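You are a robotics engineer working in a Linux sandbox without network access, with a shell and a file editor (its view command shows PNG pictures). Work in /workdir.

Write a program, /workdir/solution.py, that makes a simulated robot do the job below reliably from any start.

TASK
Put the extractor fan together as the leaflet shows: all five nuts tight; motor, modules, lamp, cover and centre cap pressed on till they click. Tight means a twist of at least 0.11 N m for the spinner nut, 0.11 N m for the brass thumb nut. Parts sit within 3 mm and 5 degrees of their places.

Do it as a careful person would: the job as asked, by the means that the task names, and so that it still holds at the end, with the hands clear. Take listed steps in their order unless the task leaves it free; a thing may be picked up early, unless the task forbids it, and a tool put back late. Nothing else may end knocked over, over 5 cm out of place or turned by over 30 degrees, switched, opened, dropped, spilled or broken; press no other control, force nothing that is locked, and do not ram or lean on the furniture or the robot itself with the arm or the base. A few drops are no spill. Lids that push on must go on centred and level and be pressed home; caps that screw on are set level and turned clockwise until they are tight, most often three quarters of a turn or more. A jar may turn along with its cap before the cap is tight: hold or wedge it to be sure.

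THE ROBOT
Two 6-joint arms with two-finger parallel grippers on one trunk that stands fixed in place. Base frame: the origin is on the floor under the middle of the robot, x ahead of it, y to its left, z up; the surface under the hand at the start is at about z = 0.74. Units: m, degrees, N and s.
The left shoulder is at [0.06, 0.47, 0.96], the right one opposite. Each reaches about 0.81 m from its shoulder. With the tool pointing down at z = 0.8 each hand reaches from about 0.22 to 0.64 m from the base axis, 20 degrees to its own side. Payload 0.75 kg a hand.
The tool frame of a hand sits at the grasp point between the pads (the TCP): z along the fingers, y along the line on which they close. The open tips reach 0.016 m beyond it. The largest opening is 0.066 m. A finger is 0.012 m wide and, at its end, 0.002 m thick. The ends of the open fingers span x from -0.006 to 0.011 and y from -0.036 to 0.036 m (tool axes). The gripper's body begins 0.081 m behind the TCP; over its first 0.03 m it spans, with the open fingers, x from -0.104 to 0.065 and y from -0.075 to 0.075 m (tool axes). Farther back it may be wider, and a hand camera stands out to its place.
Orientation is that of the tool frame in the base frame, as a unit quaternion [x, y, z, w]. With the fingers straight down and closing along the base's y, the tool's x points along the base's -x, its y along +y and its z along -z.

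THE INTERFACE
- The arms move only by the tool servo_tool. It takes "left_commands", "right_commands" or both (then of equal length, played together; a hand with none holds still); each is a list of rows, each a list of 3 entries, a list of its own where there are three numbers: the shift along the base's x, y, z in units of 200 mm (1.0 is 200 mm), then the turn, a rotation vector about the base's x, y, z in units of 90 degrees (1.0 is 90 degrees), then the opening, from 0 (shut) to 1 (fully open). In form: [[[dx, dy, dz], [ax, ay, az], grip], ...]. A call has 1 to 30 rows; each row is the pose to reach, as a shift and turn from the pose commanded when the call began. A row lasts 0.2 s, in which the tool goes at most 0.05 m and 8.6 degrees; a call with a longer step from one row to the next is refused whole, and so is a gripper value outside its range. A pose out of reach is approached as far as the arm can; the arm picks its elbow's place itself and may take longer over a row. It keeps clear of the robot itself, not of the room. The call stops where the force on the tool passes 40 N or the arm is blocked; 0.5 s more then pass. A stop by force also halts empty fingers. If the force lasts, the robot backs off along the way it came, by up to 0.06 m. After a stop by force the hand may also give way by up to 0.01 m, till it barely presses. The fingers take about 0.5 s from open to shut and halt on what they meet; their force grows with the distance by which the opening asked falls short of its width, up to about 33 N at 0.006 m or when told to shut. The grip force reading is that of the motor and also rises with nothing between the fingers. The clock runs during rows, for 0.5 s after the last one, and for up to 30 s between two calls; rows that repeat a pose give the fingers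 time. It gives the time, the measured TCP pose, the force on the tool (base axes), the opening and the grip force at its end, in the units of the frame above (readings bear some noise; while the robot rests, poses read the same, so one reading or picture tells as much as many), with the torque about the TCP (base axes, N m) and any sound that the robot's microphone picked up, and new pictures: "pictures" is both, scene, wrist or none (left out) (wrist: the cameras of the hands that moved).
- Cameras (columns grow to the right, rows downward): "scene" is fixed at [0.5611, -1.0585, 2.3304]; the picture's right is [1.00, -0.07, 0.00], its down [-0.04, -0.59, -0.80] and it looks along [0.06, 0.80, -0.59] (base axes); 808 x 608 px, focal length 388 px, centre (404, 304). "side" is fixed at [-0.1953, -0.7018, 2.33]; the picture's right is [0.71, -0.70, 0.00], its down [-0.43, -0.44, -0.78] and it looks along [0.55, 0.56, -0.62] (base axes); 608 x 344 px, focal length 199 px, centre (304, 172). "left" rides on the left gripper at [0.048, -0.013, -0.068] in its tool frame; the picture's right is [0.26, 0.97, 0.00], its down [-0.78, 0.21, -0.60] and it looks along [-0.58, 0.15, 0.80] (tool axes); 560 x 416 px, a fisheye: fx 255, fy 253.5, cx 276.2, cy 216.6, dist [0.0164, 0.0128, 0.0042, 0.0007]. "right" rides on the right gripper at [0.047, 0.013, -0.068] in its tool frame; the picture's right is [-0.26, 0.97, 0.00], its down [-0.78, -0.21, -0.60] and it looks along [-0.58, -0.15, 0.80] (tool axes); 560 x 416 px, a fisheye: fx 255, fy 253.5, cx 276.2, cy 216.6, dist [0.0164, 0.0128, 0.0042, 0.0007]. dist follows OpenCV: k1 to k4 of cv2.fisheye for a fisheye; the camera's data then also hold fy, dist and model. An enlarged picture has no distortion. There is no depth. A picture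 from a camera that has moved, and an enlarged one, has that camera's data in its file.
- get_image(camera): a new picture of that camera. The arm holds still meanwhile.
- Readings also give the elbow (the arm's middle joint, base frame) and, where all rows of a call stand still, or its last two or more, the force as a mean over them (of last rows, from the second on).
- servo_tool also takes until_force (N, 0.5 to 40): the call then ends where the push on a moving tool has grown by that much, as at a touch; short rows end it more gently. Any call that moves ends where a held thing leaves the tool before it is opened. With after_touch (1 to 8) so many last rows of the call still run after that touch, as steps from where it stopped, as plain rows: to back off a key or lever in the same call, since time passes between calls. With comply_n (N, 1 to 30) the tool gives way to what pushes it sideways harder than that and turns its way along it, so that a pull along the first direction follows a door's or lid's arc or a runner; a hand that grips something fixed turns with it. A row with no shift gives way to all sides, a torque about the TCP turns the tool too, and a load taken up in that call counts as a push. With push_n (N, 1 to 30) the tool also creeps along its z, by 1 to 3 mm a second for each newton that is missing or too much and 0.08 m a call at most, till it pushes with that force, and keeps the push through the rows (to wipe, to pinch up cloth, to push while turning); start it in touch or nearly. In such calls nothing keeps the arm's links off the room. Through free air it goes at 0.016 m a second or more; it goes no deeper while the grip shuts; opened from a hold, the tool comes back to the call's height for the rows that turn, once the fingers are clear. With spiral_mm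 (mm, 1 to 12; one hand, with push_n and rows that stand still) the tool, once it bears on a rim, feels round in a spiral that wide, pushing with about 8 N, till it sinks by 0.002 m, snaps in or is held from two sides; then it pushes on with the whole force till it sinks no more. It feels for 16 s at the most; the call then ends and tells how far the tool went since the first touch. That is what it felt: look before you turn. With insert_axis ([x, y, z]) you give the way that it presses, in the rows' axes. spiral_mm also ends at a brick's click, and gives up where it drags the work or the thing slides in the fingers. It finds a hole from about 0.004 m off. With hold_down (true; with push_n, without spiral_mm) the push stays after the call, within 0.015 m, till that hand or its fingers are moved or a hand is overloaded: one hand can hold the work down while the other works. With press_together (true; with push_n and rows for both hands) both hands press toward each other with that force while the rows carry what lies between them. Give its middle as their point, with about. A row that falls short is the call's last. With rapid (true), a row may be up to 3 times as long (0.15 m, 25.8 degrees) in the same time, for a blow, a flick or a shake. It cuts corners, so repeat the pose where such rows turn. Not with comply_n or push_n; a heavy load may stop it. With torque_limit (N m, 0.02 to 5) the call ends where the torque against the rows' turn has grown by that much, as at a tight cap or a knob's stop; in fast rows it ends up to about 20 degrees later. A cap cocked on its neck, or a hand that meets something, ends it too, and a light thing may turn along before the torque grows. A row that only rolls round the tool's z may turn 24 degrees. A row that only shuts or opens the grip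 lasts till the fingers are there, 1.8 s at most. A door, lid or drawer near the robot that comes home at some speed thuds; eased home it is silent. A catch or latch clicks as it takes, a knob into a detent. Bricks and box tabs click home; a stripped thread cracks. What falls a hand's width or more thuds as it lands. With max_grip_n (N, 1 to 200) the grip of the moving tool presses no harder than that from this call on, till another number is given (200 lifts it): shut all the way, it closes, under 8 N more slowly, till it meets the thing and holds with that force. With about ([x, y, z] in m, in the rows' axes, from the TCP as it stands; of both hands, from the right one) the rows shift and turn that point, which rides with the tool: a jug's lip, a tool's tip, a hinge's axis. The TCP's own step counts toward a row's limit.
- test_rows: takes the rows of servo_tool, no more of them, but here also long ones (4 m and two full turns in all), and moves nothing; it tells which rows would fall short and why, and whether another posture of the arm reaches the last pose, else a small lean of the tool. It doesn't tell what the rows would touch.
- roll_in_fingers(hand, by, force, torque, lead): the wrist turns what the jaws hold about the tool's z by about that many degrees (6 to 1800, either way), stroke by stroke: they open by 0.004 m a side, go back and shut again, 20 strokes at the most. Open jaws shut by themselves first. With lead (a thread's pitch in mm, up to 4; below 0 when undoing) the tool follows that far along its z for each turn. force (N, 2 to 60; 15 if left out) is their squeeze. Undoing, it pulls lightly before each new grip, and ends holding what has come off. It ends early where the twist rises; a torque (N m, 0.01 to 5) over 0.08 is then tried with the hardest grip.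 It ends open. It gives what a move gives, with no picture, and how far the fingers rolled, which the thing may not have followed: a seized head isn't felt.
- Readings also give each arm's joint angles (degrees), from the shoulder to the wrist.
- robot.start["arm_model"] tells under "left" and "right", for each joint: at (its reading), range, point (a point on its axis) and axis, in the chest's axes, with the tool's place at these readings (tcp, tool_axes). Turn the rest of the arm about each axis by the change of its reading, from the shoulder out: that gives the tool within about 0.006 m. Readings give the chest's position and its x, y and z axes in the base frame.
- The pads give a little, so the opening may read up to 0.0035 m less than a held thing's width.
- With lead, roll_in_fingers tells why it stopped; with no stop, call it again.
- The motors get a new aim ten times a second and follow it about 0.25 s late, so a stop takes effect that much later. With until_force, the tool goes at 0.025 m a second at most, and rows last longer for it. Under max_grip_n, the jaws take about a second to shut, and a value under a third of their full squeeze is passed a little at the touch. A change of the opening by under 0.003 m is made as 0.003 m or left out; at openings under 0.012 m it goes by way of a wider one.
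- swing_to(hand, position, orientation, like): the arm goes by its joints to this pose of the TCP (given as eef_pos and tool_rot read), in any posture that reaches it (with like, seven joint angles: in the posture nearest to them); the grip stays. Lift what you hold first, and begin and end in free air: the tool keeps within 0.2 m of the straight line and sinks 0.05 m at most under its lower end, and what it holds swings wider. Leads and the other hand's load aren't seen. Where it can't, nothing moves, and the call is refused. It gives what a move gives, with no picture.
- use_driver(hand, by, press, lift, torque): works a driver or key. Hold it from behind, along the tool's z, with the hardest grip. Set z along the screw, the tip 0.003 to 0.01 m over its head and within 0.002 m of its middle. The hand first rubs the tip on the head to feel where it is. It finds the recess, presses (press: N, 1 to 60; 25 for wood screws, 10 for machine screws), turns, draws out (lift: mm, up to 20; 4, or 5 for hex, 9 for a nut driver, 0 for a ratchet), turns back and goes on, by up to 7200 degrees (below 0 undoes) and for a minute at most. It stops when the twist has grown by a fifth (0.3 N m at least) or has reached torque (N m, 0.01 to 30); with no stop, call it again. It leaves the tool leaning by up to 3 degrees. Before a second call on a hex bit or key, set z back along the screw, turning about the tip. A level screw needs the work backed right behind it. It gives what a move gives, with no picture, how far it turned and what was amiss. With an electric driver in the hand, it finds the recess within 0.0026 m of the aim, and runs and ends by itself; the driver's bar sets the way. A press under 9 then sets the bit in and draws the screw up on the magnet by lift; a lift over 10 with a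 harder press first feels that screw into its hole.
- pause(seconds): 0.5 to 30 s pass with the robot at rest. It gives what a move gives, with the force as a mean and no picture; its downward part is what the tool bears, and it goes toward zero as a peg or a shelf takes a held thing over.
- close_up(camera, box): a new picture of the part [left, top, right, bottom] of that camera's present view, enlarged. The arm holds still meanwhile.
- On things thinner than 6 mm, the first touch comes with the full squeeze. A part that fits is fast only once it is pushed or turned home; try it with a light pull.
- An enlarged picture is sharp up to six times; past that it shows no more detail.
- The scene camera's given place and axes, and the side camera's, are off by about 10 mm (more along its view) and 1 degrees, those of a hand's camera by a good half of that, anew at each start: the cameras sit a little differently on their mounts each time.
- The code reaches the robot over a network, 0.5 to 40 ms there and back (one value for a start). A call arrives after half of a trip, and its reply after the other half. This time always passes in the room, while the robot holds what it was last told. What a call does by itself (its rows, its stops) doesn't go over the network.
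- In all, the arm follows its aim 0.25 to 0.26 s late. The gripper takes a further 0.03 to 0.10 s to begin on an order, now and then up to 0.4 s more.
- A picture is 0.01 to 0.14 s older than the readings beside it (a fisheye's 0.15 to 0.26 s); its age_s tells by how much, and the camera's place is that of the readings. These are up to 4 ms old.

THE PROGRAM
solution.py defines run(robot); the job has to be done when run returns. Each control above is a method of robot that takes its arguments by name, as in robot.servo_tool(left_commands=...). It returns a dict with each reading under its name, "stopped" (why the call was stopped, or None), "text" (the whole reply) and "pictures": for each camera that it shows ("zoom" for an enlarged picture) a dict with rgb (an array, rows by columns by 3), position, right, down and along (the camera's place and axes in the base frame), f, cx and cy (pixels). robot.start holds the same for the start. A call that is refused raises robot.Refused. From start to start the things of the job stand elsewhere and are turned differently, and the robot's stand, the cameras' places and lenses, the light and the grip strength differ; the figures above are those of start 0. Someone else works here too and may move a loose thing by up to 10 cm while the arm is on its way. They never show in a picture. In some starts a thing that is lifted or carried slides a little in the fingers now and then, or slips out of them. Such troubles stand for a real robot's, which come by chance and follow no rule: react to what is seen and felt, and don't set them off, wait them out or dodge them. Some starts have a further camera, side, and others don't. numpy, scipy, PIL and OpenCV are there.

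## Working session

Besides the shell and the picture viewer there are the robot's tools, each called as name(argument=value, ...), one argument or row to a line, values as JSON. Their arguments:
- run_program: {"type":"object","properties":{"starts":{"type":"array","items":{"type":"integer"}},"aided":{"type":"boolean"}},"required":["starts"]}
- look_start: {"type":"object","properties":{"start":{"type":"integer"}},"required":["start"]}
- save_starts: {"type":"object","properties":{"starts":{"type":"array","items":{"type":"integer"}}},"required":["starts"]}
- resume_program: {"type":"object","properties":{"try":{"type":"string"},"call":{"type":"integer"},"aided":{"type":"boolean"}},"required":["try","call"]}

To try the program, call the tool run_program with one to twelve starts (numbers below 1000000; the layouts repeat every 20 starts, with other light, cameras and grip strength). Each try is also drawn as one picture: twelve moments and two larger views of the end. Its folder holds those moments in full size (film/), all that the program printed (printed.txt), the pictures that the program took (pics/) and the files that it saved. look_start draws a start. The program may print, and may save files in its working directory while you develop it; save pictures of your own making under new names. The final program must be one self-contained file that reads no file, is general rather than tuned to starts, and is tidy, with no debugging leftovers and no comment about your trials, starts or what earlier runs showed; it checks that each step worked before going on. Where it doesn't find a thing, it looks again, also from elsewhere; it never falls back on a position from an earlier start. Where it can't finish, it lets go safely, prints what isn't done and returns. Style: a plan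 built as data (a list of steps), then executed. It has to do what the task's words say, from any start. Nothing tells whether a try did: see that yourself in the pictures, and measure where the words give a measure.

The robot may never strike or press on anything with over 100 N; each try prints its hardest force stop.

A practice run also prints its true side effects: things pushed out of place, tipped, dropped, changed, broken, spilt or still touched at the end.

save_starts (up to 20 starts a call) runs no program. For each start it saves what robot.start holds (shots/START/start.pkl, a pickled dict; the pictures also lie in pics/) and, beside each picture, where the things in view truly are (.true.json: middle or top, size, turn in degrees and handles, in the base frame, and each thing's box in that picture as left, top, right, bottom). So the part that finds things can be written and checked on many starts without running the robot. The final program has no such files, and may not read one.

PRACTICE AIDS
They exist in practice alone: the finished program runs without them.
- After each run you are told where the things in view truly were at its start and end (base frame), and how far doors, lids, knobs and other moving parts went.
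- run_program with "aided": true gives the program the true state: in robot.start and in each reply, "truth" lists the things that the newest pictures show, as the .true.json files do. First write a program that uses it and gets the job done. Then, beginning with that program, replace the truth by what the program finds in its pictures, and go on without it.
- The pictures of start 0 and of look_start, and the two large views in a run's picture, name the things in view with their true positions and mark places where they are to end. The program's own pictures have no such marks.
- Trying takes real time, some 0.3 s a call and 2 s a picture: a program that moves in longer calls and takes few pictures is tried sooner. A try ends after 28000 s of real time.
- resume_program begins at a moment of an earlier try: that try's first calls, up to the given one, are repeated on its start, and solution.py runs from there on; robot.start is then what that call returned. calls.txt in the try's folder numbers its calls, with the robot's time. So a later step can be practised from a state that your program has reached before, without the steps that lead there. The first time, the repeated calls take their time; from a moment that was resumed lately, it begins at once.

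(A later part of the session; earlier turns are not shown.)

```bash
cd /workdir; cat src/s2_parts.py src/s3_vision.py
```

```text
# A paint is a list of boxes in (log red/green, log blue/green, log brightness), less those of the grey mats.
BLUE = (((-1.0, 0.05, -3), (-0.18, 0.5, 2)),)
GREEN = (((-1.2, -0.9, -3), (-0.15, -0.15, 2)),)
RED = (((0.7, -0.45, -3), (3.0, 0.3, 2)),)
ORANGE = (((0.24, -1.5, -3), (0.9, -0.42, 2)),)
BRASS = (((0.04, -1.5, -3), (0.42, -0.39, 2)),)
SHINING_BRASS = BRASS + (((-0.02, -0.4, 0.42), (0.16, 0.02, 2)),)
BLACK = (((-0.1, -0.2, -3), (0.22, 0.1, -0.28)),)
WHITE = (((-0.01, -0.13, 0.17), (0.13, 0.04, 2)),)
GREY = WHITE + (((0.025, -0.1, -0.8), (0.11, 0.04, 2)),)

UPRIGHT, LYING, UPSIDE_DOWN = 0.0, np.pi / 2, np.pi


@dataclass(eq=False)
class Kind:
    """One sort of part. Its frame has z up and the origin under its middle when it is the right way up."""
    name: str
    shape: Shape
    symmetry: int       # how many headings look alike; 0 for a round part
    widths: tuple       # across x and across y, where the fingers may hold it
    tips: float         # height of the fingertips on it
    waist: float        # height of the middle of the sides that the fingers may hold
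    rests: tuple        # the leans at which it can come to rest
    coats: tuple        # paint, between which heights, and the share of it that has to show

    def __post_init__(self):
        skin = self.shape.skin
        self.height = skin[:, 2].max()
        self.radius = length(skin[:, :2]).max()
        self.core = np.ptp(skin[:, :2], axis=0).min() / 2
        self.hull = skin[np.unique(np.round(skin / max(3, self.radius / 8)), axis=0, return_index=True)[1]]
        self.spins = turn("z", around(self.symmetry or 24))
        self.patches = [skin[(skin[:, 2] >= low) & (skin[:, 2] <= high)] for _, low, high, _ in self.coats]
        self.patches = [points[::len(points) // 300 + 1] for points in self.patches]

    def middle(self, pose):
        return (pose @ move(z=self.waist))[..., :3, 3]


ANY_WAY = (UPRIGHT, LYING, UPSIDE_DOWN)
BRASS_COATS = ((BRASS, -1, 15, 0.1), (SHINING_BRASS, -1, 15, 0.75))
MOTOR = Kind("motor", turned_shape([(20, 1.5), (20, 16), (20, 24), (20, 28.5), (18.5, 30), (6, 30), (6, 31), (3, 31),
                                    (3, 62), (2, 63)]),
             0, (40, 40), 15, 16, (UPRIGHT, LYING), ((GREY + ORANGE, 1, 31, 0.7),))
IMPELLER = Kind("impeller", impeller_shape(), 5, (34, 34), 14.5, 12, (UPRIGHT,), ((BLUE, -1, 25, 0.7),))
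SPINNER = Kind("spinner nut", spinner_shape(), 0, (24, 24), 3.5, 6.5, ANY_WAY, ((BLACK, -1, 19, 0.6),))
LAMP = Kind("lamp", turned_shape([(7, 0.3), (7, 12), (7, 22), (5, 24)]),
            0, (14, 14), 11, 12, (UPRIGHT, LYING), ((RED, 13, 25, 0.7), (BLACK, -1, 10, 0.3)))
SENSOR = Kind("humidity sensor", module_shape(21.8), 4, (22, 22), 13, 14, ANY_WAY,
              ((ORANGE, -1, 26, 0.75), (WHITE, 29, 30, 0.4)))
TIMER = Kind("timer", module_shape(33.8), 2, (22, 34), 13, 14, ANY_WAY, ((GREEN, -1, 26, 0.75), (WHITE, 29, 30, 0.4)))
COVER = Kind("terminal cover", cover_shape(), 2, (42, None), 20, 18, (UPRIGHT,), ((GREY, -1, 36, 0.7),))
GRILLE = Kind("grille", grille_shape(), 4, (42, 42), 9, 12, (UPRIGHT,), ((WHITE, 2, 24, 0.35),))
NUT = Kind("thumb nut", turned_shape([(10, 0.55), (10, 11.45), (9.45, 12)], 2.95, [(2.95, 12), (4, 0)]),
           0, (20, 20), 3.5, 6, ANY_WAY, BRASS_COATS)
CAP = Kind("centre cap", turned_shape([(15.7, 0), (15.7, 5.4), (21, 5.6), (21, 12), (19, 14)]),
           0, (42, 42), 7, 9, ANY_WAY, BRASS_COATS)


# ------------------------------------------------------------------------------------ vision

class View:
    """An enlarged picture of a hand camera, with the camera's pose and what blocks its sight."""

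    def __init__(self, picture, pose, screens, neutral):
        self.focal = float(picture["f"])
        self.centre = np.array([picture["cx"], picture["cy"]]) - 0.5
        self.rgb = np.ascontiguousarray(picture["rgb"][..., :3])
        self.size = np.array(self.rgb.shape[1::-1])
        self.pose = pose
        self.screens = screens
        self.neutral = neutral
        self._develop(self.rgb)

    def _develop(self, rgb):
        self.lab = cv2.GaussianBlur(cv2.cvtColor(rgb.astype(np.float32) / 255, cv2.COLOR_RGB2Lab), (0, 0), 0.9)
        self._fields, self._paints = {}, {}

    def without_print(self):
        """The same view with small dark marks wiped out."""
        view = copy(self)
        view._develop(cv2.medianBlur(cv2.morphologyEx(self.rgb, cv2.MORPH_CLOSE, np.ones((9, 9))), 9))
        return view

    def pixels(self, points):
        """Pixels of points given in the camera's frame."""
        return self.centre + self.focal * points[..., :2] / np.maximum(points[..., 2:], 1.0)

    def project(self, points):
        return self.pixels(apply(inverse(self.pose), points))

    def shows(self, points):
        """Which points lie in the picture and behind none of its screens."""
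        pixels = self.project(points)
        seen = ((pixels > 3) & (pixels < self.size - 4)).all(1)
        for shape, pose in self.screens:
            local = inverse(pose)
            seen[seen] = ~shape.hides(apply(local, points[seen]), (local @ self.pose)[:3, 3], slack=-0.5)
        return seen

    def edges(self, shape, pose, screened=True):
        """The edge points of a shape that can be seen: in its own frame, as pixels, and their normals."""
        relative = inverse(self.pose) @ pose
        eye = inverse(relative)[:3, 3]
        outline = shape.outline(eye)
        outline = outline[~shape.hides(outline[:, :3], eye)]
        if screened:
            outline = outline[self.shows(apply(pose, outline[:, :3]))]
        pixels = self.pixels(apply(relative, outline[:, :3]))
        along = unit(self.pixels(apply(relative, outline[:, :3] + 0.05 * outline[:, 3:])) - pixels)
        return outline[:, :3], pixels, along[:, ::-1] * [-1, 1]

    def seek(self, pixels, normals, reach):
        """Distance along each normal to the likeliest edge in the picture, and its strength from 0 to 1."""
        step = max(0.5, reach / 16)
        offsets = np.arange(-np.ceil(reach / step) - 2, np.ceil(reach / step) + 3) * step
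        profile = 0
        for aside in (-2, -1, 0, 1, 2):
            at = (pixels + aside * normals[:, ::-1] * [1, -1])[:, None] + offsets[:, None] * normals[:, None]
            profile += cv2.remap(self.lab, at.astype(np.float32), None, cv2.INTER_LINEAR, borderMode=cv2.BORDER_REPLICATE)
        slope = length(profile[:, 2:] - profile[:, :-2]) / 5
        before, middle, after = slope[:, :-2], slope[:, 1:-1], slope[:, 2:]
        strength = ((middle >= before) & (middle > after) & (middle > 0.5)) * (middle / (middle + 2)) ** 2
        best = (np.arange(len(pixels)), (strength * np.exp(-1.4 * (offsets[2:-2] / reach) ** 2)).argmax(1))
        peak = (before - after)[best] / np.minimum(2 * (before + after - 2 * middle)[best], -1e-6)
        return offsets[2:-2][best[1]] + step * np.clip(peak, -0.5, 0.5), strength[best]

    def field(self, level):
        """Edge directions as doubled-angle vectors, on a grid 2 ** level times coarser and with an empty rim."""
        if level not in self._fields:
            lab = self.lab
            for _ in range(level):
                lab = cv2.pyrDown(lab)
            gx, gy = cv2.Sobel(lab, cv2.CV_32F, 1, 0) / 8, cv2.Sobel(lab, cv2.CV_32F, 0, 1) / 8
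            field = np.dstack([(gx * gx - gy * gy).sum(2), 2 * (gx * gy).sum(2)])
            field = cv2.GaussianBlur(field / (length(field)[..., None] + 4), (0, 0), 1.0)
            field[[0, -1]] = field[:, [0, -1]] = 0
            self._fields[level] = field
        return self._fields[level]

    def tones(self):
        """The picture in the terms that paints are given in."""
        red, green, blue = np.moveaxis(np.log(cv2.GaussianBlur(self.rgb.astype(np.float32), (0, 0), 1.0) + 6), -1, 0)
        return np.dstack([red - green, blue - green, (red + green + blue) / 3]) - np.float32(self.neutral)

    def sample(self, image, points):
        columns, rows = np.clip(np.rint(self.project(points)).astype(int), 0, self.size - 1).T
        return image[rows, columns]

    def painted(self, paint, points):
        """Which points fall on a pixel of a paint."""
        if paint not in self._paints:
            tones = self.tones()
            self._paints[paint] = np.any([cv2.inRange(tones, low, high) for low, high in paint], axis=0)
        return self.sample(self._paints[paint], points)

    def scale(self, point):
        """Pixels per mm at a point."""
        return self.focal / max((inverse(self.pose) @ np.r_[point, 1])[2], 20.0)


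@dataclass
class Match:
    """A fitted pose, the share of its edges that the pictures show, and how sharply they fix it."""
    pose: np.ndarray
    score: float
    information: np.ndarray


def sweep(view, shape, poses, offsets, step, keep, samples=90, peaks=1, screened=False):
    """The best few of all poses, each shifted by all offsets (step apart), by a rough comparison of edges."""
    level = int(np.clip(round(np.log2(step * view.scale(poses[0][:3, 3]) / 1.7)), 0, 4))
    field = view.field(level)
    height, width = field.shape[:2]
    field = field.reshape(-1, 2)
    to_camera = inverse(view.pose)
    shifts = (offsets @ to_camera[:3, :3].T).astype(np.float32)
    focal, (cx, cy) = np.float32(view.focal / 2 ** level), (view.centre / 2 ** level + 0.5).astype(np.float32)
    found = []
    for pose in poses:
        points, _, normals = view.edges(shape, pose, screened)
        if len(points) < 6:
            continue
        some = spread(0, len(points) - 1, max(1, len(points) / samples)).astype(int)
        x, y, z = apply(to_camera @ pose, points[some]).astype(np.float32).T[:, None] + shifts.T[..., None]
        zoom = focal / np.maximum(z, 20)
        cells = np.clip(y * zoom + cy, 0, height - 1).astype(np.int32) * width
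        cells += np.clip(x * zoom + cx, 0, width - 1).astype(np.int32)
        nx, ny = normals[some].T
        wanted = np.c_[nx * nx - ny * ny, 2 * nx * ny].astype(np.float32).ravel()
        scores = field.take(cells, 0).reshape(len(shifts), -1) @ wanted / len(some)
        for _ in range(peaks):
            best = offsets[scores.argmax()]
            found.append((scores.max(), move(*best) @ pose))
            scores[length(offsets - best) < 2.3 * step] = -1
    return [pose for _, pose in sorted(found, key=lambda entry: -entry[0])[:keep]] or [poses[0]]


def fit(views, shape, pose, reach, prior=None):
    """Pulls a shape onto the edges within reach (mm).

    A prior is a pose and six spreads, which hold in its own frame or in a frame that is given third.
    """
    damping = np.diag([0.02] * 3 + [10.0] * 3)
    widest = max(view.scale(pose[:3, 3]) for view in views) * reach
    ranges = [widest * 0.7 ** k for k in range(20) if widest * 0.7 ** k > 2.5] + [2.5, 2.0]
    for pixels_off in ranges:
        rows = []
        for view in views:
            points, pixels, normals = view.edges(shape, pose)
            if len(points) < 6:
                continue
            offset, strength = view.seek(pixels, normals, pixels_off)
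            relative = inverse(view.pose) @ pose
            depth = apply(relative, points)[:, 2:]
            slope = np.c_[view.focal * normals, -((pixels - view.centre) * normals).sum(1)] / depth @ relative[:3, :3]
            rows.append(np.c_[slope, np.cross(points, slope), offset, strength])
        if not rows:
            return Match(pose, 0.0, damping)
        rows = np.concatenate(rows)
        jacobian, offset, strength = rows[:, :6], rows[:, 6], rows[:, 7]
        stiffness, pull = np.zeros((6, 6)), np.zeros(6)
        if prior is not None:
            frame = inverse(prior[2]) @ prior[0] if len(prior) > 2 else np.eye(4)
            lever = np.cross(frame[:3, 3], frame[:3, :3].T).T
            scaled = np.block([[frame[:3, :3], lever], [np.zeros((3, 3)), frame[:3, :3]]]) / np.array(prior[1])[:, None]
            stiffness = scaled.T @ scaled
            pull = stiffness @ to_vector(inverse(pose) @ prior[0])
        change = np.zeros(6)
        for _ in range(4):
            weight = strength / (1 + ((offset - jacobian @ change) / (0.28 * pixels_off)) ** 2)
            information = jacobian.T @ (jacobian * weight[:, None])
            change = np.linalg.solve(information + stiffness + damping, jacobian.T @ (weight * offset) + pull)
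        pose = pose @ from_vector(change)
    agreement = np.sqrt(strength) * np.exp(-0.5 * (offset - jacobian @ change) ** 2)
    return Match(pose, agreement.sum() / max(len(agreement), 30), information)


def best_fit(views, shape, poses, reach, prior=None):
    return max((fit(views, shape, pose, reach, prior) for pose in poses), key=lambda match: match.score)


def jiggle(views, shape, match, distance, enough, prior=None):
    """Shakes a poor match out of a fit to the wrong edges."""
    for offset in np.r_[np.eye(3), -np.eye(3)] * distance:
        if match.score < enough:
            match = max(match, fit(views, shape, move(*offset) @ match.pose, distance, prior), key=lambda m: m.score)
    return match


def disc(radius, step, heights=(0.0,)):
    """Offsets that fill a level circle."""
    side = np.arange(-(radius // step), radius // step + 1) * step
    offsets = lattice(side, side, heights)
    return offsets[length(offsets[:, :2]) <= radius + 1e-6]
```

```bash
cd /workdir; cat src/s4_arm.py src/s5_motion.py
```

```text
# -------------------------------------------------------------------------------------- arms

UPPER_ARM, ELBOW_SET, FOREARM, HAND = 300.0, 60.0, 300.0, 199.8
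JOINT_LOW = np.array([-120, -80, 30, -150, 16, -168]) * DEG
JOINT_HIGH = np.array([120, 66, 160, 150, 121, 168]) * DEG
WIDEST = 66.0


def forward(joints):
    """Pose of the tool in the shoulder's frame."""
    waist, shoulder, elbow, forearm, wrist, roll = np.moveaxis(joints, -1, 0)
    return (turn("z", waist) @ turn("y", shoulder) @ move(ELBOW_SET, 0, UPPER_ARM) @ turn("y", elbow)
            @ move(z=FOREARM) @ turn("z", forearm) @ turn("y", wrist) @ turn("z", roll) @ move(z=HAND))


def backward(pose):
    """Joint angles for a tool pose in the shoulder's frame; out of reach gives a straight elbow."""
    x, y, z = np.moveaxis(pose[..., :3, 3] - HAND * pose[..., :3, 2], -1, 0)
    upper, skew = np.hypot(UPPER_ARM, ELBOW_SET), np.arctan2(ELBOW_SET, UPPER_ARM)
    bend = np.arccos(np.clip((x * x + y * y + z * z - upper ** 2 - FOREARM ** 2) / (2 * upper * FOREARM), -1, 1))
    slant = np.arctan2(np.hypot(x, y), z) - np.arctan2(FOREARM * np.sin(bend), upper + FOREARM * np.cos(bend))
    waist = np.arctan2(y, x)
    hand = turn("y", -slant - bend) @ turn("z", -waist) @ pose
    return np.stack([waist, slant - skew, bend + skew, np.arctan2(hand[..., 1, 2], hand[..., 0, 2]),
                     lean(hand), np.arctan2(hand[..., 2, 1], -hand[..., 2, 0])], -1)


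def strain(joints):
    """How awkward a posture is: 0 well inside the joints' ranges, infinite outside them."""
    room = np.minimum(joints - JOINT_LOW, JOINT_HIGH - joints) / DEG
    return np.where(room.min(-1) < 0, np.inf, np.square(np.clip(1 - room / 20, 0, 1)).sum(-1))


class Arm:
    """One arm with its gripper and camera; all poses are true ones, as far as they are calibrated."""

    SAG = np.array([0, -1.2, -0.45, 0, 0, 0]) * DEG
    PLAY = np.array([0.1, 0.85, 0.45, 0.08, 0.08, 0.08]) * DEG

    def __init__(self, link, name):
        self.link, self.name = link, name
        self.side = 1 if name == "left" else -1
        start = link.readings
        self.shoulder = move(*1000 * np.add(start["arm_model"][name]["point"][1], start["chest position"]))
        picture = start["pictures"][name]
        self.lens = np.array([picture["f"], picture["cx"], picture["cy"]])
        self.frame = np.array(picture["rgb"].shape[1::-1])
        camera = move(*1000 * np.array(picture["position"]))
        axes = np.array([picture["right"], picture["down"], picture["along"]]).T
        camera[:3, :3] = Rotation.from_matrix(axes).as_matrix()
        self.given_mount = inverse(self.read_pose()) @ camera
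        self.errors = np.zeros(18)      # joint offsets, error of the shoulder's pose, error of the camera's mount
        self.sag = self.SAG.copy()      # command minus angle of each joint, in the middle of its play
        self.trend = np.zeros(6)        # the way that each joint moved last
        self.aim = self.joints() + self.sag
        self.neutral = np.zeros(3)      # the mats' colour in this camera
        self.grip = WIDEST
        self.load = None                # the part in the fingers and its pose in the tool frame

    def reading(self, name):
        return self.link.readings[f"{self.name}_{name}"]

    def read_pose(self):
        pose = move(*1000 * np.array(self.reading("eef_pos")))
        pose[:3, :3] = Rotation.from_quat(self.reading("tool_rot")).as_matrix()
        return pose

    def joints(self):
        return backward(inverse(self.shoulder) @ self.read_pose())

    def width(self):
        return 1000 * self.reading("grip_width")

    def push(self):
        """The upward force on the tool, with the joints' friction in it."""
        return self.reading("wrist_force")[2]

    def tool(self, joints=None, errors=None):
        joints = self.joints() if joints is None else joints
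        errors = self.errors if errors is None else errors
        return self.shoulder @ from_vector(errors[6:12]) @ forward(joints + errors[:6])

    def mount(self, errors=None):
        return self.given_mount @ from_vector((self.errors if errors is None else errors)[12:])

    def solve(self, poses):
        return backward(inverse(self.shoulder @ from_vector(self.errors[6:12])) @ poses) - self.errors[:6]

    def straight(self, start, end, step):
        """Joint angles along a straight line of the tool, without its start."""
        twist = to_vector(inverse(start) @ end)
        shares = np.linspace(0, 1, int(max(length(twist[:3]) / step, length(twist[3:]) / (4 * DEG))) + 2)[1:]
        return self.solve(start @ from_vector(shares[:, None] * twist))

    def follow(self, path, rest=2):
        """Drives through joint angles, leading each joint by its sag and its play."""
        aims = []
        for joints, change in zip(path, np.diff(np.r_[[self.joints()], path], axis=0)):
            self.trend = np.where(np.abs(change) > 0.03 * DEG, np.sign(change), self.trend)
            aims.append(joints + self.sag + self.trend * self.PLAY)
        self._send(aims, rest)
        self.sag = np.clip(self.aim - self.joints() - self.trend * self.PLAY, self.SAG - 1.2 * DEG, self.SAG + 1.2 * DEG)

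    def nudge(self, wanted, tip):
        """A small shift and turn of a point of the hand, which reverses neither shoulder nor elbow for their wide play."""
        joints = self.joints()
        here, moved = self.tool(joints) @ tip, self.tool(joints + 1e-5 * np.eye(6)) @ tip
        slope = np.c_[moved[:, :3, 3] - here[:3, 3], to_vector(moved @ inverse(here))[:, 3:]].T / 1e-5
        weight = 1 / np.array([0.1, 0.1, 0.3, 1.5 * DEG, 1.5 * DEG, 0.5 * DEG])
        change = lsq_linear(np.r_[slope * weight[:, None], np.eye(6) / (2 * DEG)], np.r_[wanted * weight, np.zeros(6)],
                            ([-1, 0, 0, -1, -1, -1], 1), method="bvls").x
        trend = np.where(np.abs(change) > 0.03 * DEG, np.sign(change), self.trend)
        play, self.trend = (trend - self.trend) * self.PLAY * [1, 0.5, 0.5, 1, 1, 1], trend
        self._send([self.aim + change + play], 1)

    def bear_down(self, depth, rest=1):
        """Lowers the commanded pose."""
        aim = backward(move(z=-depth) @ forward(self.aim))
        self.trend = np.where(np.abs(aim - self.aim) > 0.3 * DEG, np.sign(aim - self.aim), self.trend)
        self._send([aim], rest)

    def rest_at(self, joints, opening):
        """Commands joint angles with no lead for the play, so that the hand neither pushes nor pulls there."""
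        self.grip, self.trend = min(opening, WIDEST), np.zeros(6)
        self._send([joints + self.sag], 1)

    def roll(self, angle, step=None, torque=None):
        """Turns the last joint to an angle; tells whether it met the torque on the way."""
        rolls = spread(self.aim[5], angle, step)[1:] if step else [angle]
        options = {"torque_limit": torque} if torque else {}
        try:
            self._send([np.r_[self.aim[:5], roll] for roll in rolls], 0, **options)
        except Trouble as trouble:
            if "torque" not in str(trouble):
                raise
            return True
        return False

    def feel_round(self, force, radius):
        """Pushes down and feels round in a spiral for the way in."""
        row = [[0, 0, 0], [0, 0, 0], self.grip / WIDEST]
        self.link.call("servo_tool", **{f"{self.name}_commands": [row] * 3}, push_n=force, spiral_mm=radius,
                       insert_axis=[0, 0, -1])
        self.reset_aim()

    def reset_aim(self):
        """Commands the pose that holds the arm where it is, so that the commanded pose is known again."""
        self.aim, self.trend = self.joints() + self.sag, np.zeros(6)
        pose = self.shoulder @ forward(self.aim)
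        self.link.call("swing_to", hand=self.name, position=(pose[:3, 3] / 1000).tolist(),
                       orientation=Rotation.from_matrix(pose[:3, :3]).as_quat().tolist(), like=self.reading("joint angles"))

    def _send(self, aims, rest, **options):
        steps = []
        for start, end in zip([self.aim] + aims, aims):
            ends = forward(np.array([start, end]))
            twist = to_vector(inverse(ends[0]) @ ends[1])
            only_roll = np.allclose(start[:5], end[:5], rtol=0, atol=1e-9)
            count = int(abs(end[5] - start[5]) / (22 * DEG) if only_roll
                        else max(length(twist[:3]) / 44, length(twist[3:]) / (7.6 * DEG))) + 1
            steps += list(np.linspace(start, end, count + 1)[1:])
        steps += steps[-1:] * rest
        for batch in np.array_split(steps, int(np.ceil(len(steps) / 30))):
            origin, poses = forward(self.aim), forward(batch)
            shifts = (poses[:, :3, 3] - origin[:3, 3]) / 200
            turns = to_vector(poses @ inverse(origin))[:, 3:] / (90 * DEG)
            rows = [[a.tolist(), b.tolist(), self.grip / WIDEST] for a, b in zip(shifts, turns)]
            reply = self.link.call("servo_tool", **{f"{self.name}_commands": rows}, **options)
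            self.aim = batch[-1]
            if reply["stopped"] or "out of reach" in reply["text"]:
                self.reset_aim()
                raise Trouble(f"the {self.name} hand stopped: {reply['stopped'] or 'out of reach'}")

    def set_grip(self, width, rest=2):
        self.grip = float(np.clip(width, 0, WIDEST))
        self._send([self.aim], rest)

    def look(self, point, radius):
        """A view that takes in a ball around a point."""
        tool = self.tool()
        camera = tool @ self.mount()
        x, y, z = (inverse(camera) @ np.r_[point, 1])[:3]
        focal, centre = self.lens[0], self.lens[1:]
        middle = centre + unit([x, y]) * focal * np.arctan2(np.hypot(x, y), z)
        half = np.clip(focal * np.arctan2(radius, length([x, y, z])), 36, 170)
        middle = np.clip(middle, half, self.frame - half)
        reply = self.link.call("close_up", camera=self.name, box=np.r_[middle - half, middle + half].tolist())
        return View(reply["pictures"]["zoom"], camera, [(fingers_shape(round(self.width())), tool)], self.neutral)


class Link:
    """The calls to the robot, with its latest readings."""

    def __init__(self, robot):
        self.robot = robot
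        self.readings = dict(robot.start)
        self.clicks = 0

    def call(self, name, **arguments):
        try:
            reply = getattr(self.robot, name)(**arguments)
        except self.robot.Refused as refusal:
            raise Trouble(f"{name} was refused: {refusal}") from refusal
        self.readings.update({key: value for key, value in reply.items() if key != "pictures"})
        self.clicks += any(sound in str(reply.get("heard")) for sound in ("snap", "click"))
        return reply


# ------------------------------------------------------------------------------ free movement

class Terrain:
    """A height map of the things on the table."""

    CORNER, CELL, CELLS = np.array([100.0, -860.0]), 2.0, (440, 860)

    def __init__(self, things):
        heights = np.full(self.CELLS, TABLE, np.float32)
        for shape, pose in things:
            points = apply(pose, shape.skin)
            gapless = np.full(self.CELLS, TABLE, np.float32)
            np.maximum.at(gapless, self._cells(points), points[:, 2])
            size = int(np.ceil(shape.spacing / self.CELL)) | 1
            heights = np.maximum(heights, cv2.morphologyEx(gapless, cv2.MORPH_CLOSE, np.ones((size, size))))
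        self.heights = heights
        self.near = cv2.dilate(heights, cv2.getStructuringElement(cv2.MORPH_ELLIPSE, (3, 3)))
        self.far = cv2.dilate(heights, cv2.getStructuringElement(cv2.MORPH_ELLIPSE, (13, 13)))

    def _cells(self, points):
        cells = ((points[..., :2] - self.CORNER) / self.CELL).astype(int)
        return np.clip(cells[..., 0], 0, self.CELLS[0] - 1), np.clip(cells[..., 1], 0, self.CELLS[1] - 1)

    def height(self, points):
        return self.heights[self._cells(points)]

    def level_spots(self, points, radius):
        """Which points have nothing but level table or mat within radius."""
        kernel = cv2.getStructuringElement(cv2.MORPH_ELLIPSE, (int(2 * radius / self.CELL) | 1,) * 2)
        high, low = (filter_(self.heights, kernel)[self._cells(points)] for filter_ in (cv2.dilate, cv2.erode))
        return (high - low < 1.5) & (high < TABLE + BOARD_THICKNESS + 0.6)

    def gap(self, poses, points, wide=False):
        """For each pose, how far its lowest point stays above what is under or close beside it."""
        points = apply(poses, points)
        return (points[..., 2] - (self.far if wide else self.near)[self._cells(points)]).min(-1)

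    def room(self, poses, opening, wide=False):
        """For each tool pose, the gap under the hand."""
        fingers, body = hand_points(round(opening))
        return np.minimum(self.gap(poses, fingers, wide), self.gap(poses, body, True) - 4)


@lru_cache(maxsize=None)
def hand_points(opening):
    """Points on the fingers and on the rest of the hand, in the tool frame."""
    fingers, body = Shape(5.0), Shape(19.0)
    for side in (-1, 1):
        fingers.block(finger_wedge(opening, side))
        body.box((-12, 12), side * (opening / 2 + np.array([12, 26])), (-81, -40))
    body.box((35, 62), (-30, 30), (-81, -66))
    body.box((-100, 62), (-72, 72), (-111, -81))
    wrist = Shape(45.0)
    wrist.box((-85, 70), (-60, 60), (-250, -111))
    return np.unique(fingers.skin.round(1), axis=0), np.unique(np.r_[body.skin, wrist.skin].round(1), axis=0)


def route(arm, goal, terrain, margin=14.0):
    """The lowest way to a tool pose that goes up, across and down clear of the terrain, as joint angles."""
    start = arm.tool()
    for level in min(start[2, 3], goal[2, 3]) + np.arange(0, 320, 12):
        above = [move(z=max(0, level - pose[2, 3])) @ pose for pose in (start, goal)]
        first, last = arm.solve(np.array(above))
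        samples = np.linspace(first, last, int(np.abs(last - first).max() / (1.5 * DEG)) + 2)
        poses = arm.tool(samples)
        gaps = terrain.room(poses, max(arm.grip, arm.width()), wide=True)
        if arm.load:
            part, held = arm.load
            gaps = np.minimum(gaps, terrain.gap(poses @ held, part.kind.hull, wide=True))
        if gaps.min() < margin or np.isinf(strain(last)):
            continue
        pace = np.maximum(length(np.diff(poses[:, :3, 3], axis=0)) / 36,
                          length(to_vector(inverse(poses[:-1]) @ poses[1:])[:, 3:]) / (6.5 * DEG))
        legs = [np.linspace(first, last, int(pace.max() * len(pace)) + 2)[1:]]
        if above[0][2, 3] > start[2, 3] + 1:
            legs.insert(0, np.r_[arm.straight(start, above[0], 22), [first]])
        if above[1][2, 3] > goal[2, 3] + 1:
            legs.append(np.r_[[last], arm.straight(above[1], goal, 22)])
        return np.concatenate(legs)
    return None


def travel(arm, goal, terrain):
    path = route(arm, goal, terrain)
    if path is None:
        raise Trouble(f"the {arm.name} hand has no free way")
    arm.follow(path)


def effort(arm, poses):
    """The cost of going to each of the tool poses: an awkward posture and a long way both count."""
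    joints = arm.solve(poses)
    return strain(joints) + np.abs(joints - arm.joints()) @ [0.2, 0.2, 0.2, 0.2, 0.2, 0.12]


def viewpoints(arm, point, distance, bearings, slants, rolls):
    """Tool poses that show a point clear of the fingers, from the given bearings and slants off the vertical."""
    sight = move(*arm.mount()[:3, 3]) @ turn("y", -15 * DEG) @ turn("x", -4 * DEG * arm.side)
    bearing, slant, roll = lattice(bearings, slants, rolls).T
    eyes = move(*point) @ turn("z", bearing) @ turn("y", slant) @ turn("z", roll - bearing) @ move(z=distance)
    return eyes @ DOWN @ inverse(sight)


def go_to_best(arm, poses, costs, terrain, margin=14.0):
    """Travels to the cheapest of the tool poses that is free and can be reached."""
    costs = costs + effort(arm, poses)
    order = np.argsort(costs)[:np.isfinite(costs).sum()]
    for batch in np.array_split(order, len(order) // 60 + 1):
        for index in batch[terrain.room(poses[batch], max(arm.grip, arm.width()), wide=True) > margin][:4]:
            if route(arm, poses[index], terrain) is not None:
                return travel(arm, poses[index], terrain)
    raise Trouble(f"the {arm.name} hand cannot get there")


def go_to_view(arm, terrain, point, distance, bearing=0.0, slant=20.0, roll=None):
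    """Takes the camera to a distance from a point, near a bearing off the shoulder's, a slant and a roll (degrees)."""
    home = np.arctan2(*(arm.shoulder[:3, 3] - point)[1::-1])
    bearings, slants = np.arange(-45, 46, 15), np.arange(-15, 31, 5)
    rolls = np.arange(-180, 180, 30) if roll is None else roll + np.arange(-45, 46, 15)
    poses = viewpoints(arm, point, distance, home + (bearing + bearings) * DEG, (slant + slants) * DEG,
                       home + np.pi + rolls * DEG)
    costs = np.square(lattice(bearings, slants, 0 * rolls if roll is None else rolls - roll) / [30, 15, 40]).sum(1)
    go_to_best(arm, poses, costs, terrain)


def park(arm, terrain):
    poses = arm.shoulder @ move(220, -30 * arm.side, 30) @ turn("z", np.arange(-90, 91, 30) * DEG) @ DOWN
    if length(arm.tool()[:3, 3] - poses[0, :3, 3]) > 60:
        go_to_best(arm, poses, 0.0, terrain)


# -------------------------------------------------------------------------------- calibration

ERROR_SPREAD = np.r_[[1.5 * DEG] * 6, [4.0] * 3, [0.15 * DEG] * 3, [6.0] * 3, [0.6 * DEG] * 3]


def whitener(match, millimetres, degrees):
    """Scales a match's pose error to units of its spread, allowing for what the pictures cannot tell."""
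    floor = np.diag(np.square([millimetres] * 3 + [degrees * DEG] * 3))
    return np.linalg.cholesky(inverse(inverse(match.information + 1e-4 * np.eye(6)) + floor)).T


def calibrate(arm, finger_sights, housing_sights, housing=None):
    """Fits the arm's errors to matches in its camera's frame. Returns the housing's pose and each sight's misfit."""
    joints = np.array([angles for angles, _ in housing_sights]).reshape(-1, 6)
    matches = finger_sights + [match for _, match in housing_sights]
    seen = inverse(np.array([match.pose for match in matches]))
    scales = np.array([whitener(match, 0.3, 0.3) for match in finger_sights]
                      + [whitener(match, 0.15, 0.06) for _, match in housing_sights])

    def housing_pose(values):
        return move(values[18], values[19], TABLE) @ turn("z", values[20])

    def misfits(values):
        mount = arm.mount(values[:18])
        expected = [inverse(mount)] * len(finger_sights)
        if len(joints):
            expected += list(inverse(arm.tool(joints, values[:18]) @ mount) @ housing_pose(values))
        return (scales @ to_vector(seen @ np.array(expected))[..., None])[..., 0]

    spreads = np.r_[ERROR_SPREAD, (1e3, 1e3, 1e3) if housing is None else (0.5, 0.5, 0.2 * DEG)]
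    if housing is None:
        housing = arm.tool(joints[-1]) @ arm.mount() @ matches[-1].pose if len(joints) else np.eye(4)
    centre = np.r_[np.zeros(18), housing[:2, 3], heading(housing)]
    values = np.r_[arm.errors, centre[18:]]
    for tolerance in (1e3, 1e3, 30, 10, 5, 5):
        misfit = misfits(values)
        weight = 1 / np.sqrt(1 + np.square(length(misfit) / tolerance))[:, None]
        jacobian = np.array([((misfits(values + step) - misfit) * weight).ravel() for step in 1e-5 * np.eye(21)]).T / 1e-5
        values = values - np.linalg.solve(jacobian.T @ jacobian + np.diag(spreads ** -2.0),
                                          jacobian.T @ (misfit * weight).ravel() + (values - centre) / spreads ** 2)
    arm.errors = values[:18]
    return housing_pose(values), length(misfits(values))[len(finger_sights):]


def in_camera(view, match):
    return Match(inverse(view.pose) @ match.pose, match.score, match.information)


def sight_fingers(arm, opening, reach):
    """Where the camera sees its own fingers, or None."""
    arm.set_grip(opening, rest=3)
    tool = arm.tool()
    view = arm.look(tool[:3, 3], 62)
    view.screens = []
    shape = fingers_shape(round(arm.width()))
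    offsets = lattice(*[spread(-reach, reach, 2.0)] * 3)
    poses = [sweep(view, shape, [tool], part, 2.0, 1)[0] for part in np.array_split(offsets, 6)]
    match = max((fit([view], shape, pose, 3.0, (pose, [9, 9, 9] + [0.02] * 3)) for pose in poses), key=lambda m: m.score)
    return in_camera(view, match) if match.score > 0.3 else None


HOUSING_SEEN = 0.48
FLAT = np.array([50, 50, 0.07, 0.0007, 0.0007, 1])


def search_housing(view, shape, centre, radius):
    """Looks for the housing at any heading within radius of a point of the table."""
    found = []
    for x, y, _ in disc(radius, 90.0):
        poses = move(centre[0] + x, centre[1] + y, TABLE) @ turn("z", around(45))
        found += sweep(view, shape, poses, disc(66, 6.0), 6.0, 2, samples=150)
    rough = sorted((fit([view], shape, pose, 8.0) for pose in found), key=lambda match: -match.score)
    poses = [match.pose @ turn("z", angle) for match in rough[:2] for angle in (0, -0.05, 0.05)]
    poses += [rough[0].pose @ move(DUCT_X) @ turn("z", angle) @ move(-DUCT_X) for angle in around(4)[1:]]
    return best_fit([view], shape, poses, 8.0)


def refind_housing(view, shape, pose, radius, prior=None):
    """Fits the housing where it is expected, then within radius of there."""
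    match = fit([view], shape, pose, 4.0, prior)
    if match.score < HOUSING_SEEN + 0.05:
        poses = pose @ turn("z", np.arange(-8, 9, 2) * DEG)
        found = sweep(view, shape, poses, disc(radius, 2.5, (-6, 0, 6)), 2.5, 4, 200, screened=True)
        match = max(match, best_fit([view], shape, found, 5.0, prior), key=lambda found: found.score)
    return jiggle([view], shape, match, 3.5, HOUSING_SEEN, prior)


def search_flat(view, shape, centre, radius, headings):
    """Looks for a large thing that stands flat on the table."""
    poses = move(centre[0], centre[1], TABLE) @ turn("z", headings)
    found = sweep(view, shape, poses, disc(radius, 9.0), 9.0, 6, samples=200, peaks=2)
    return max((fit([view], shape, pose, 14.0, (pose, FLAT)) for pose in found), key=lambda match: match.score)
```

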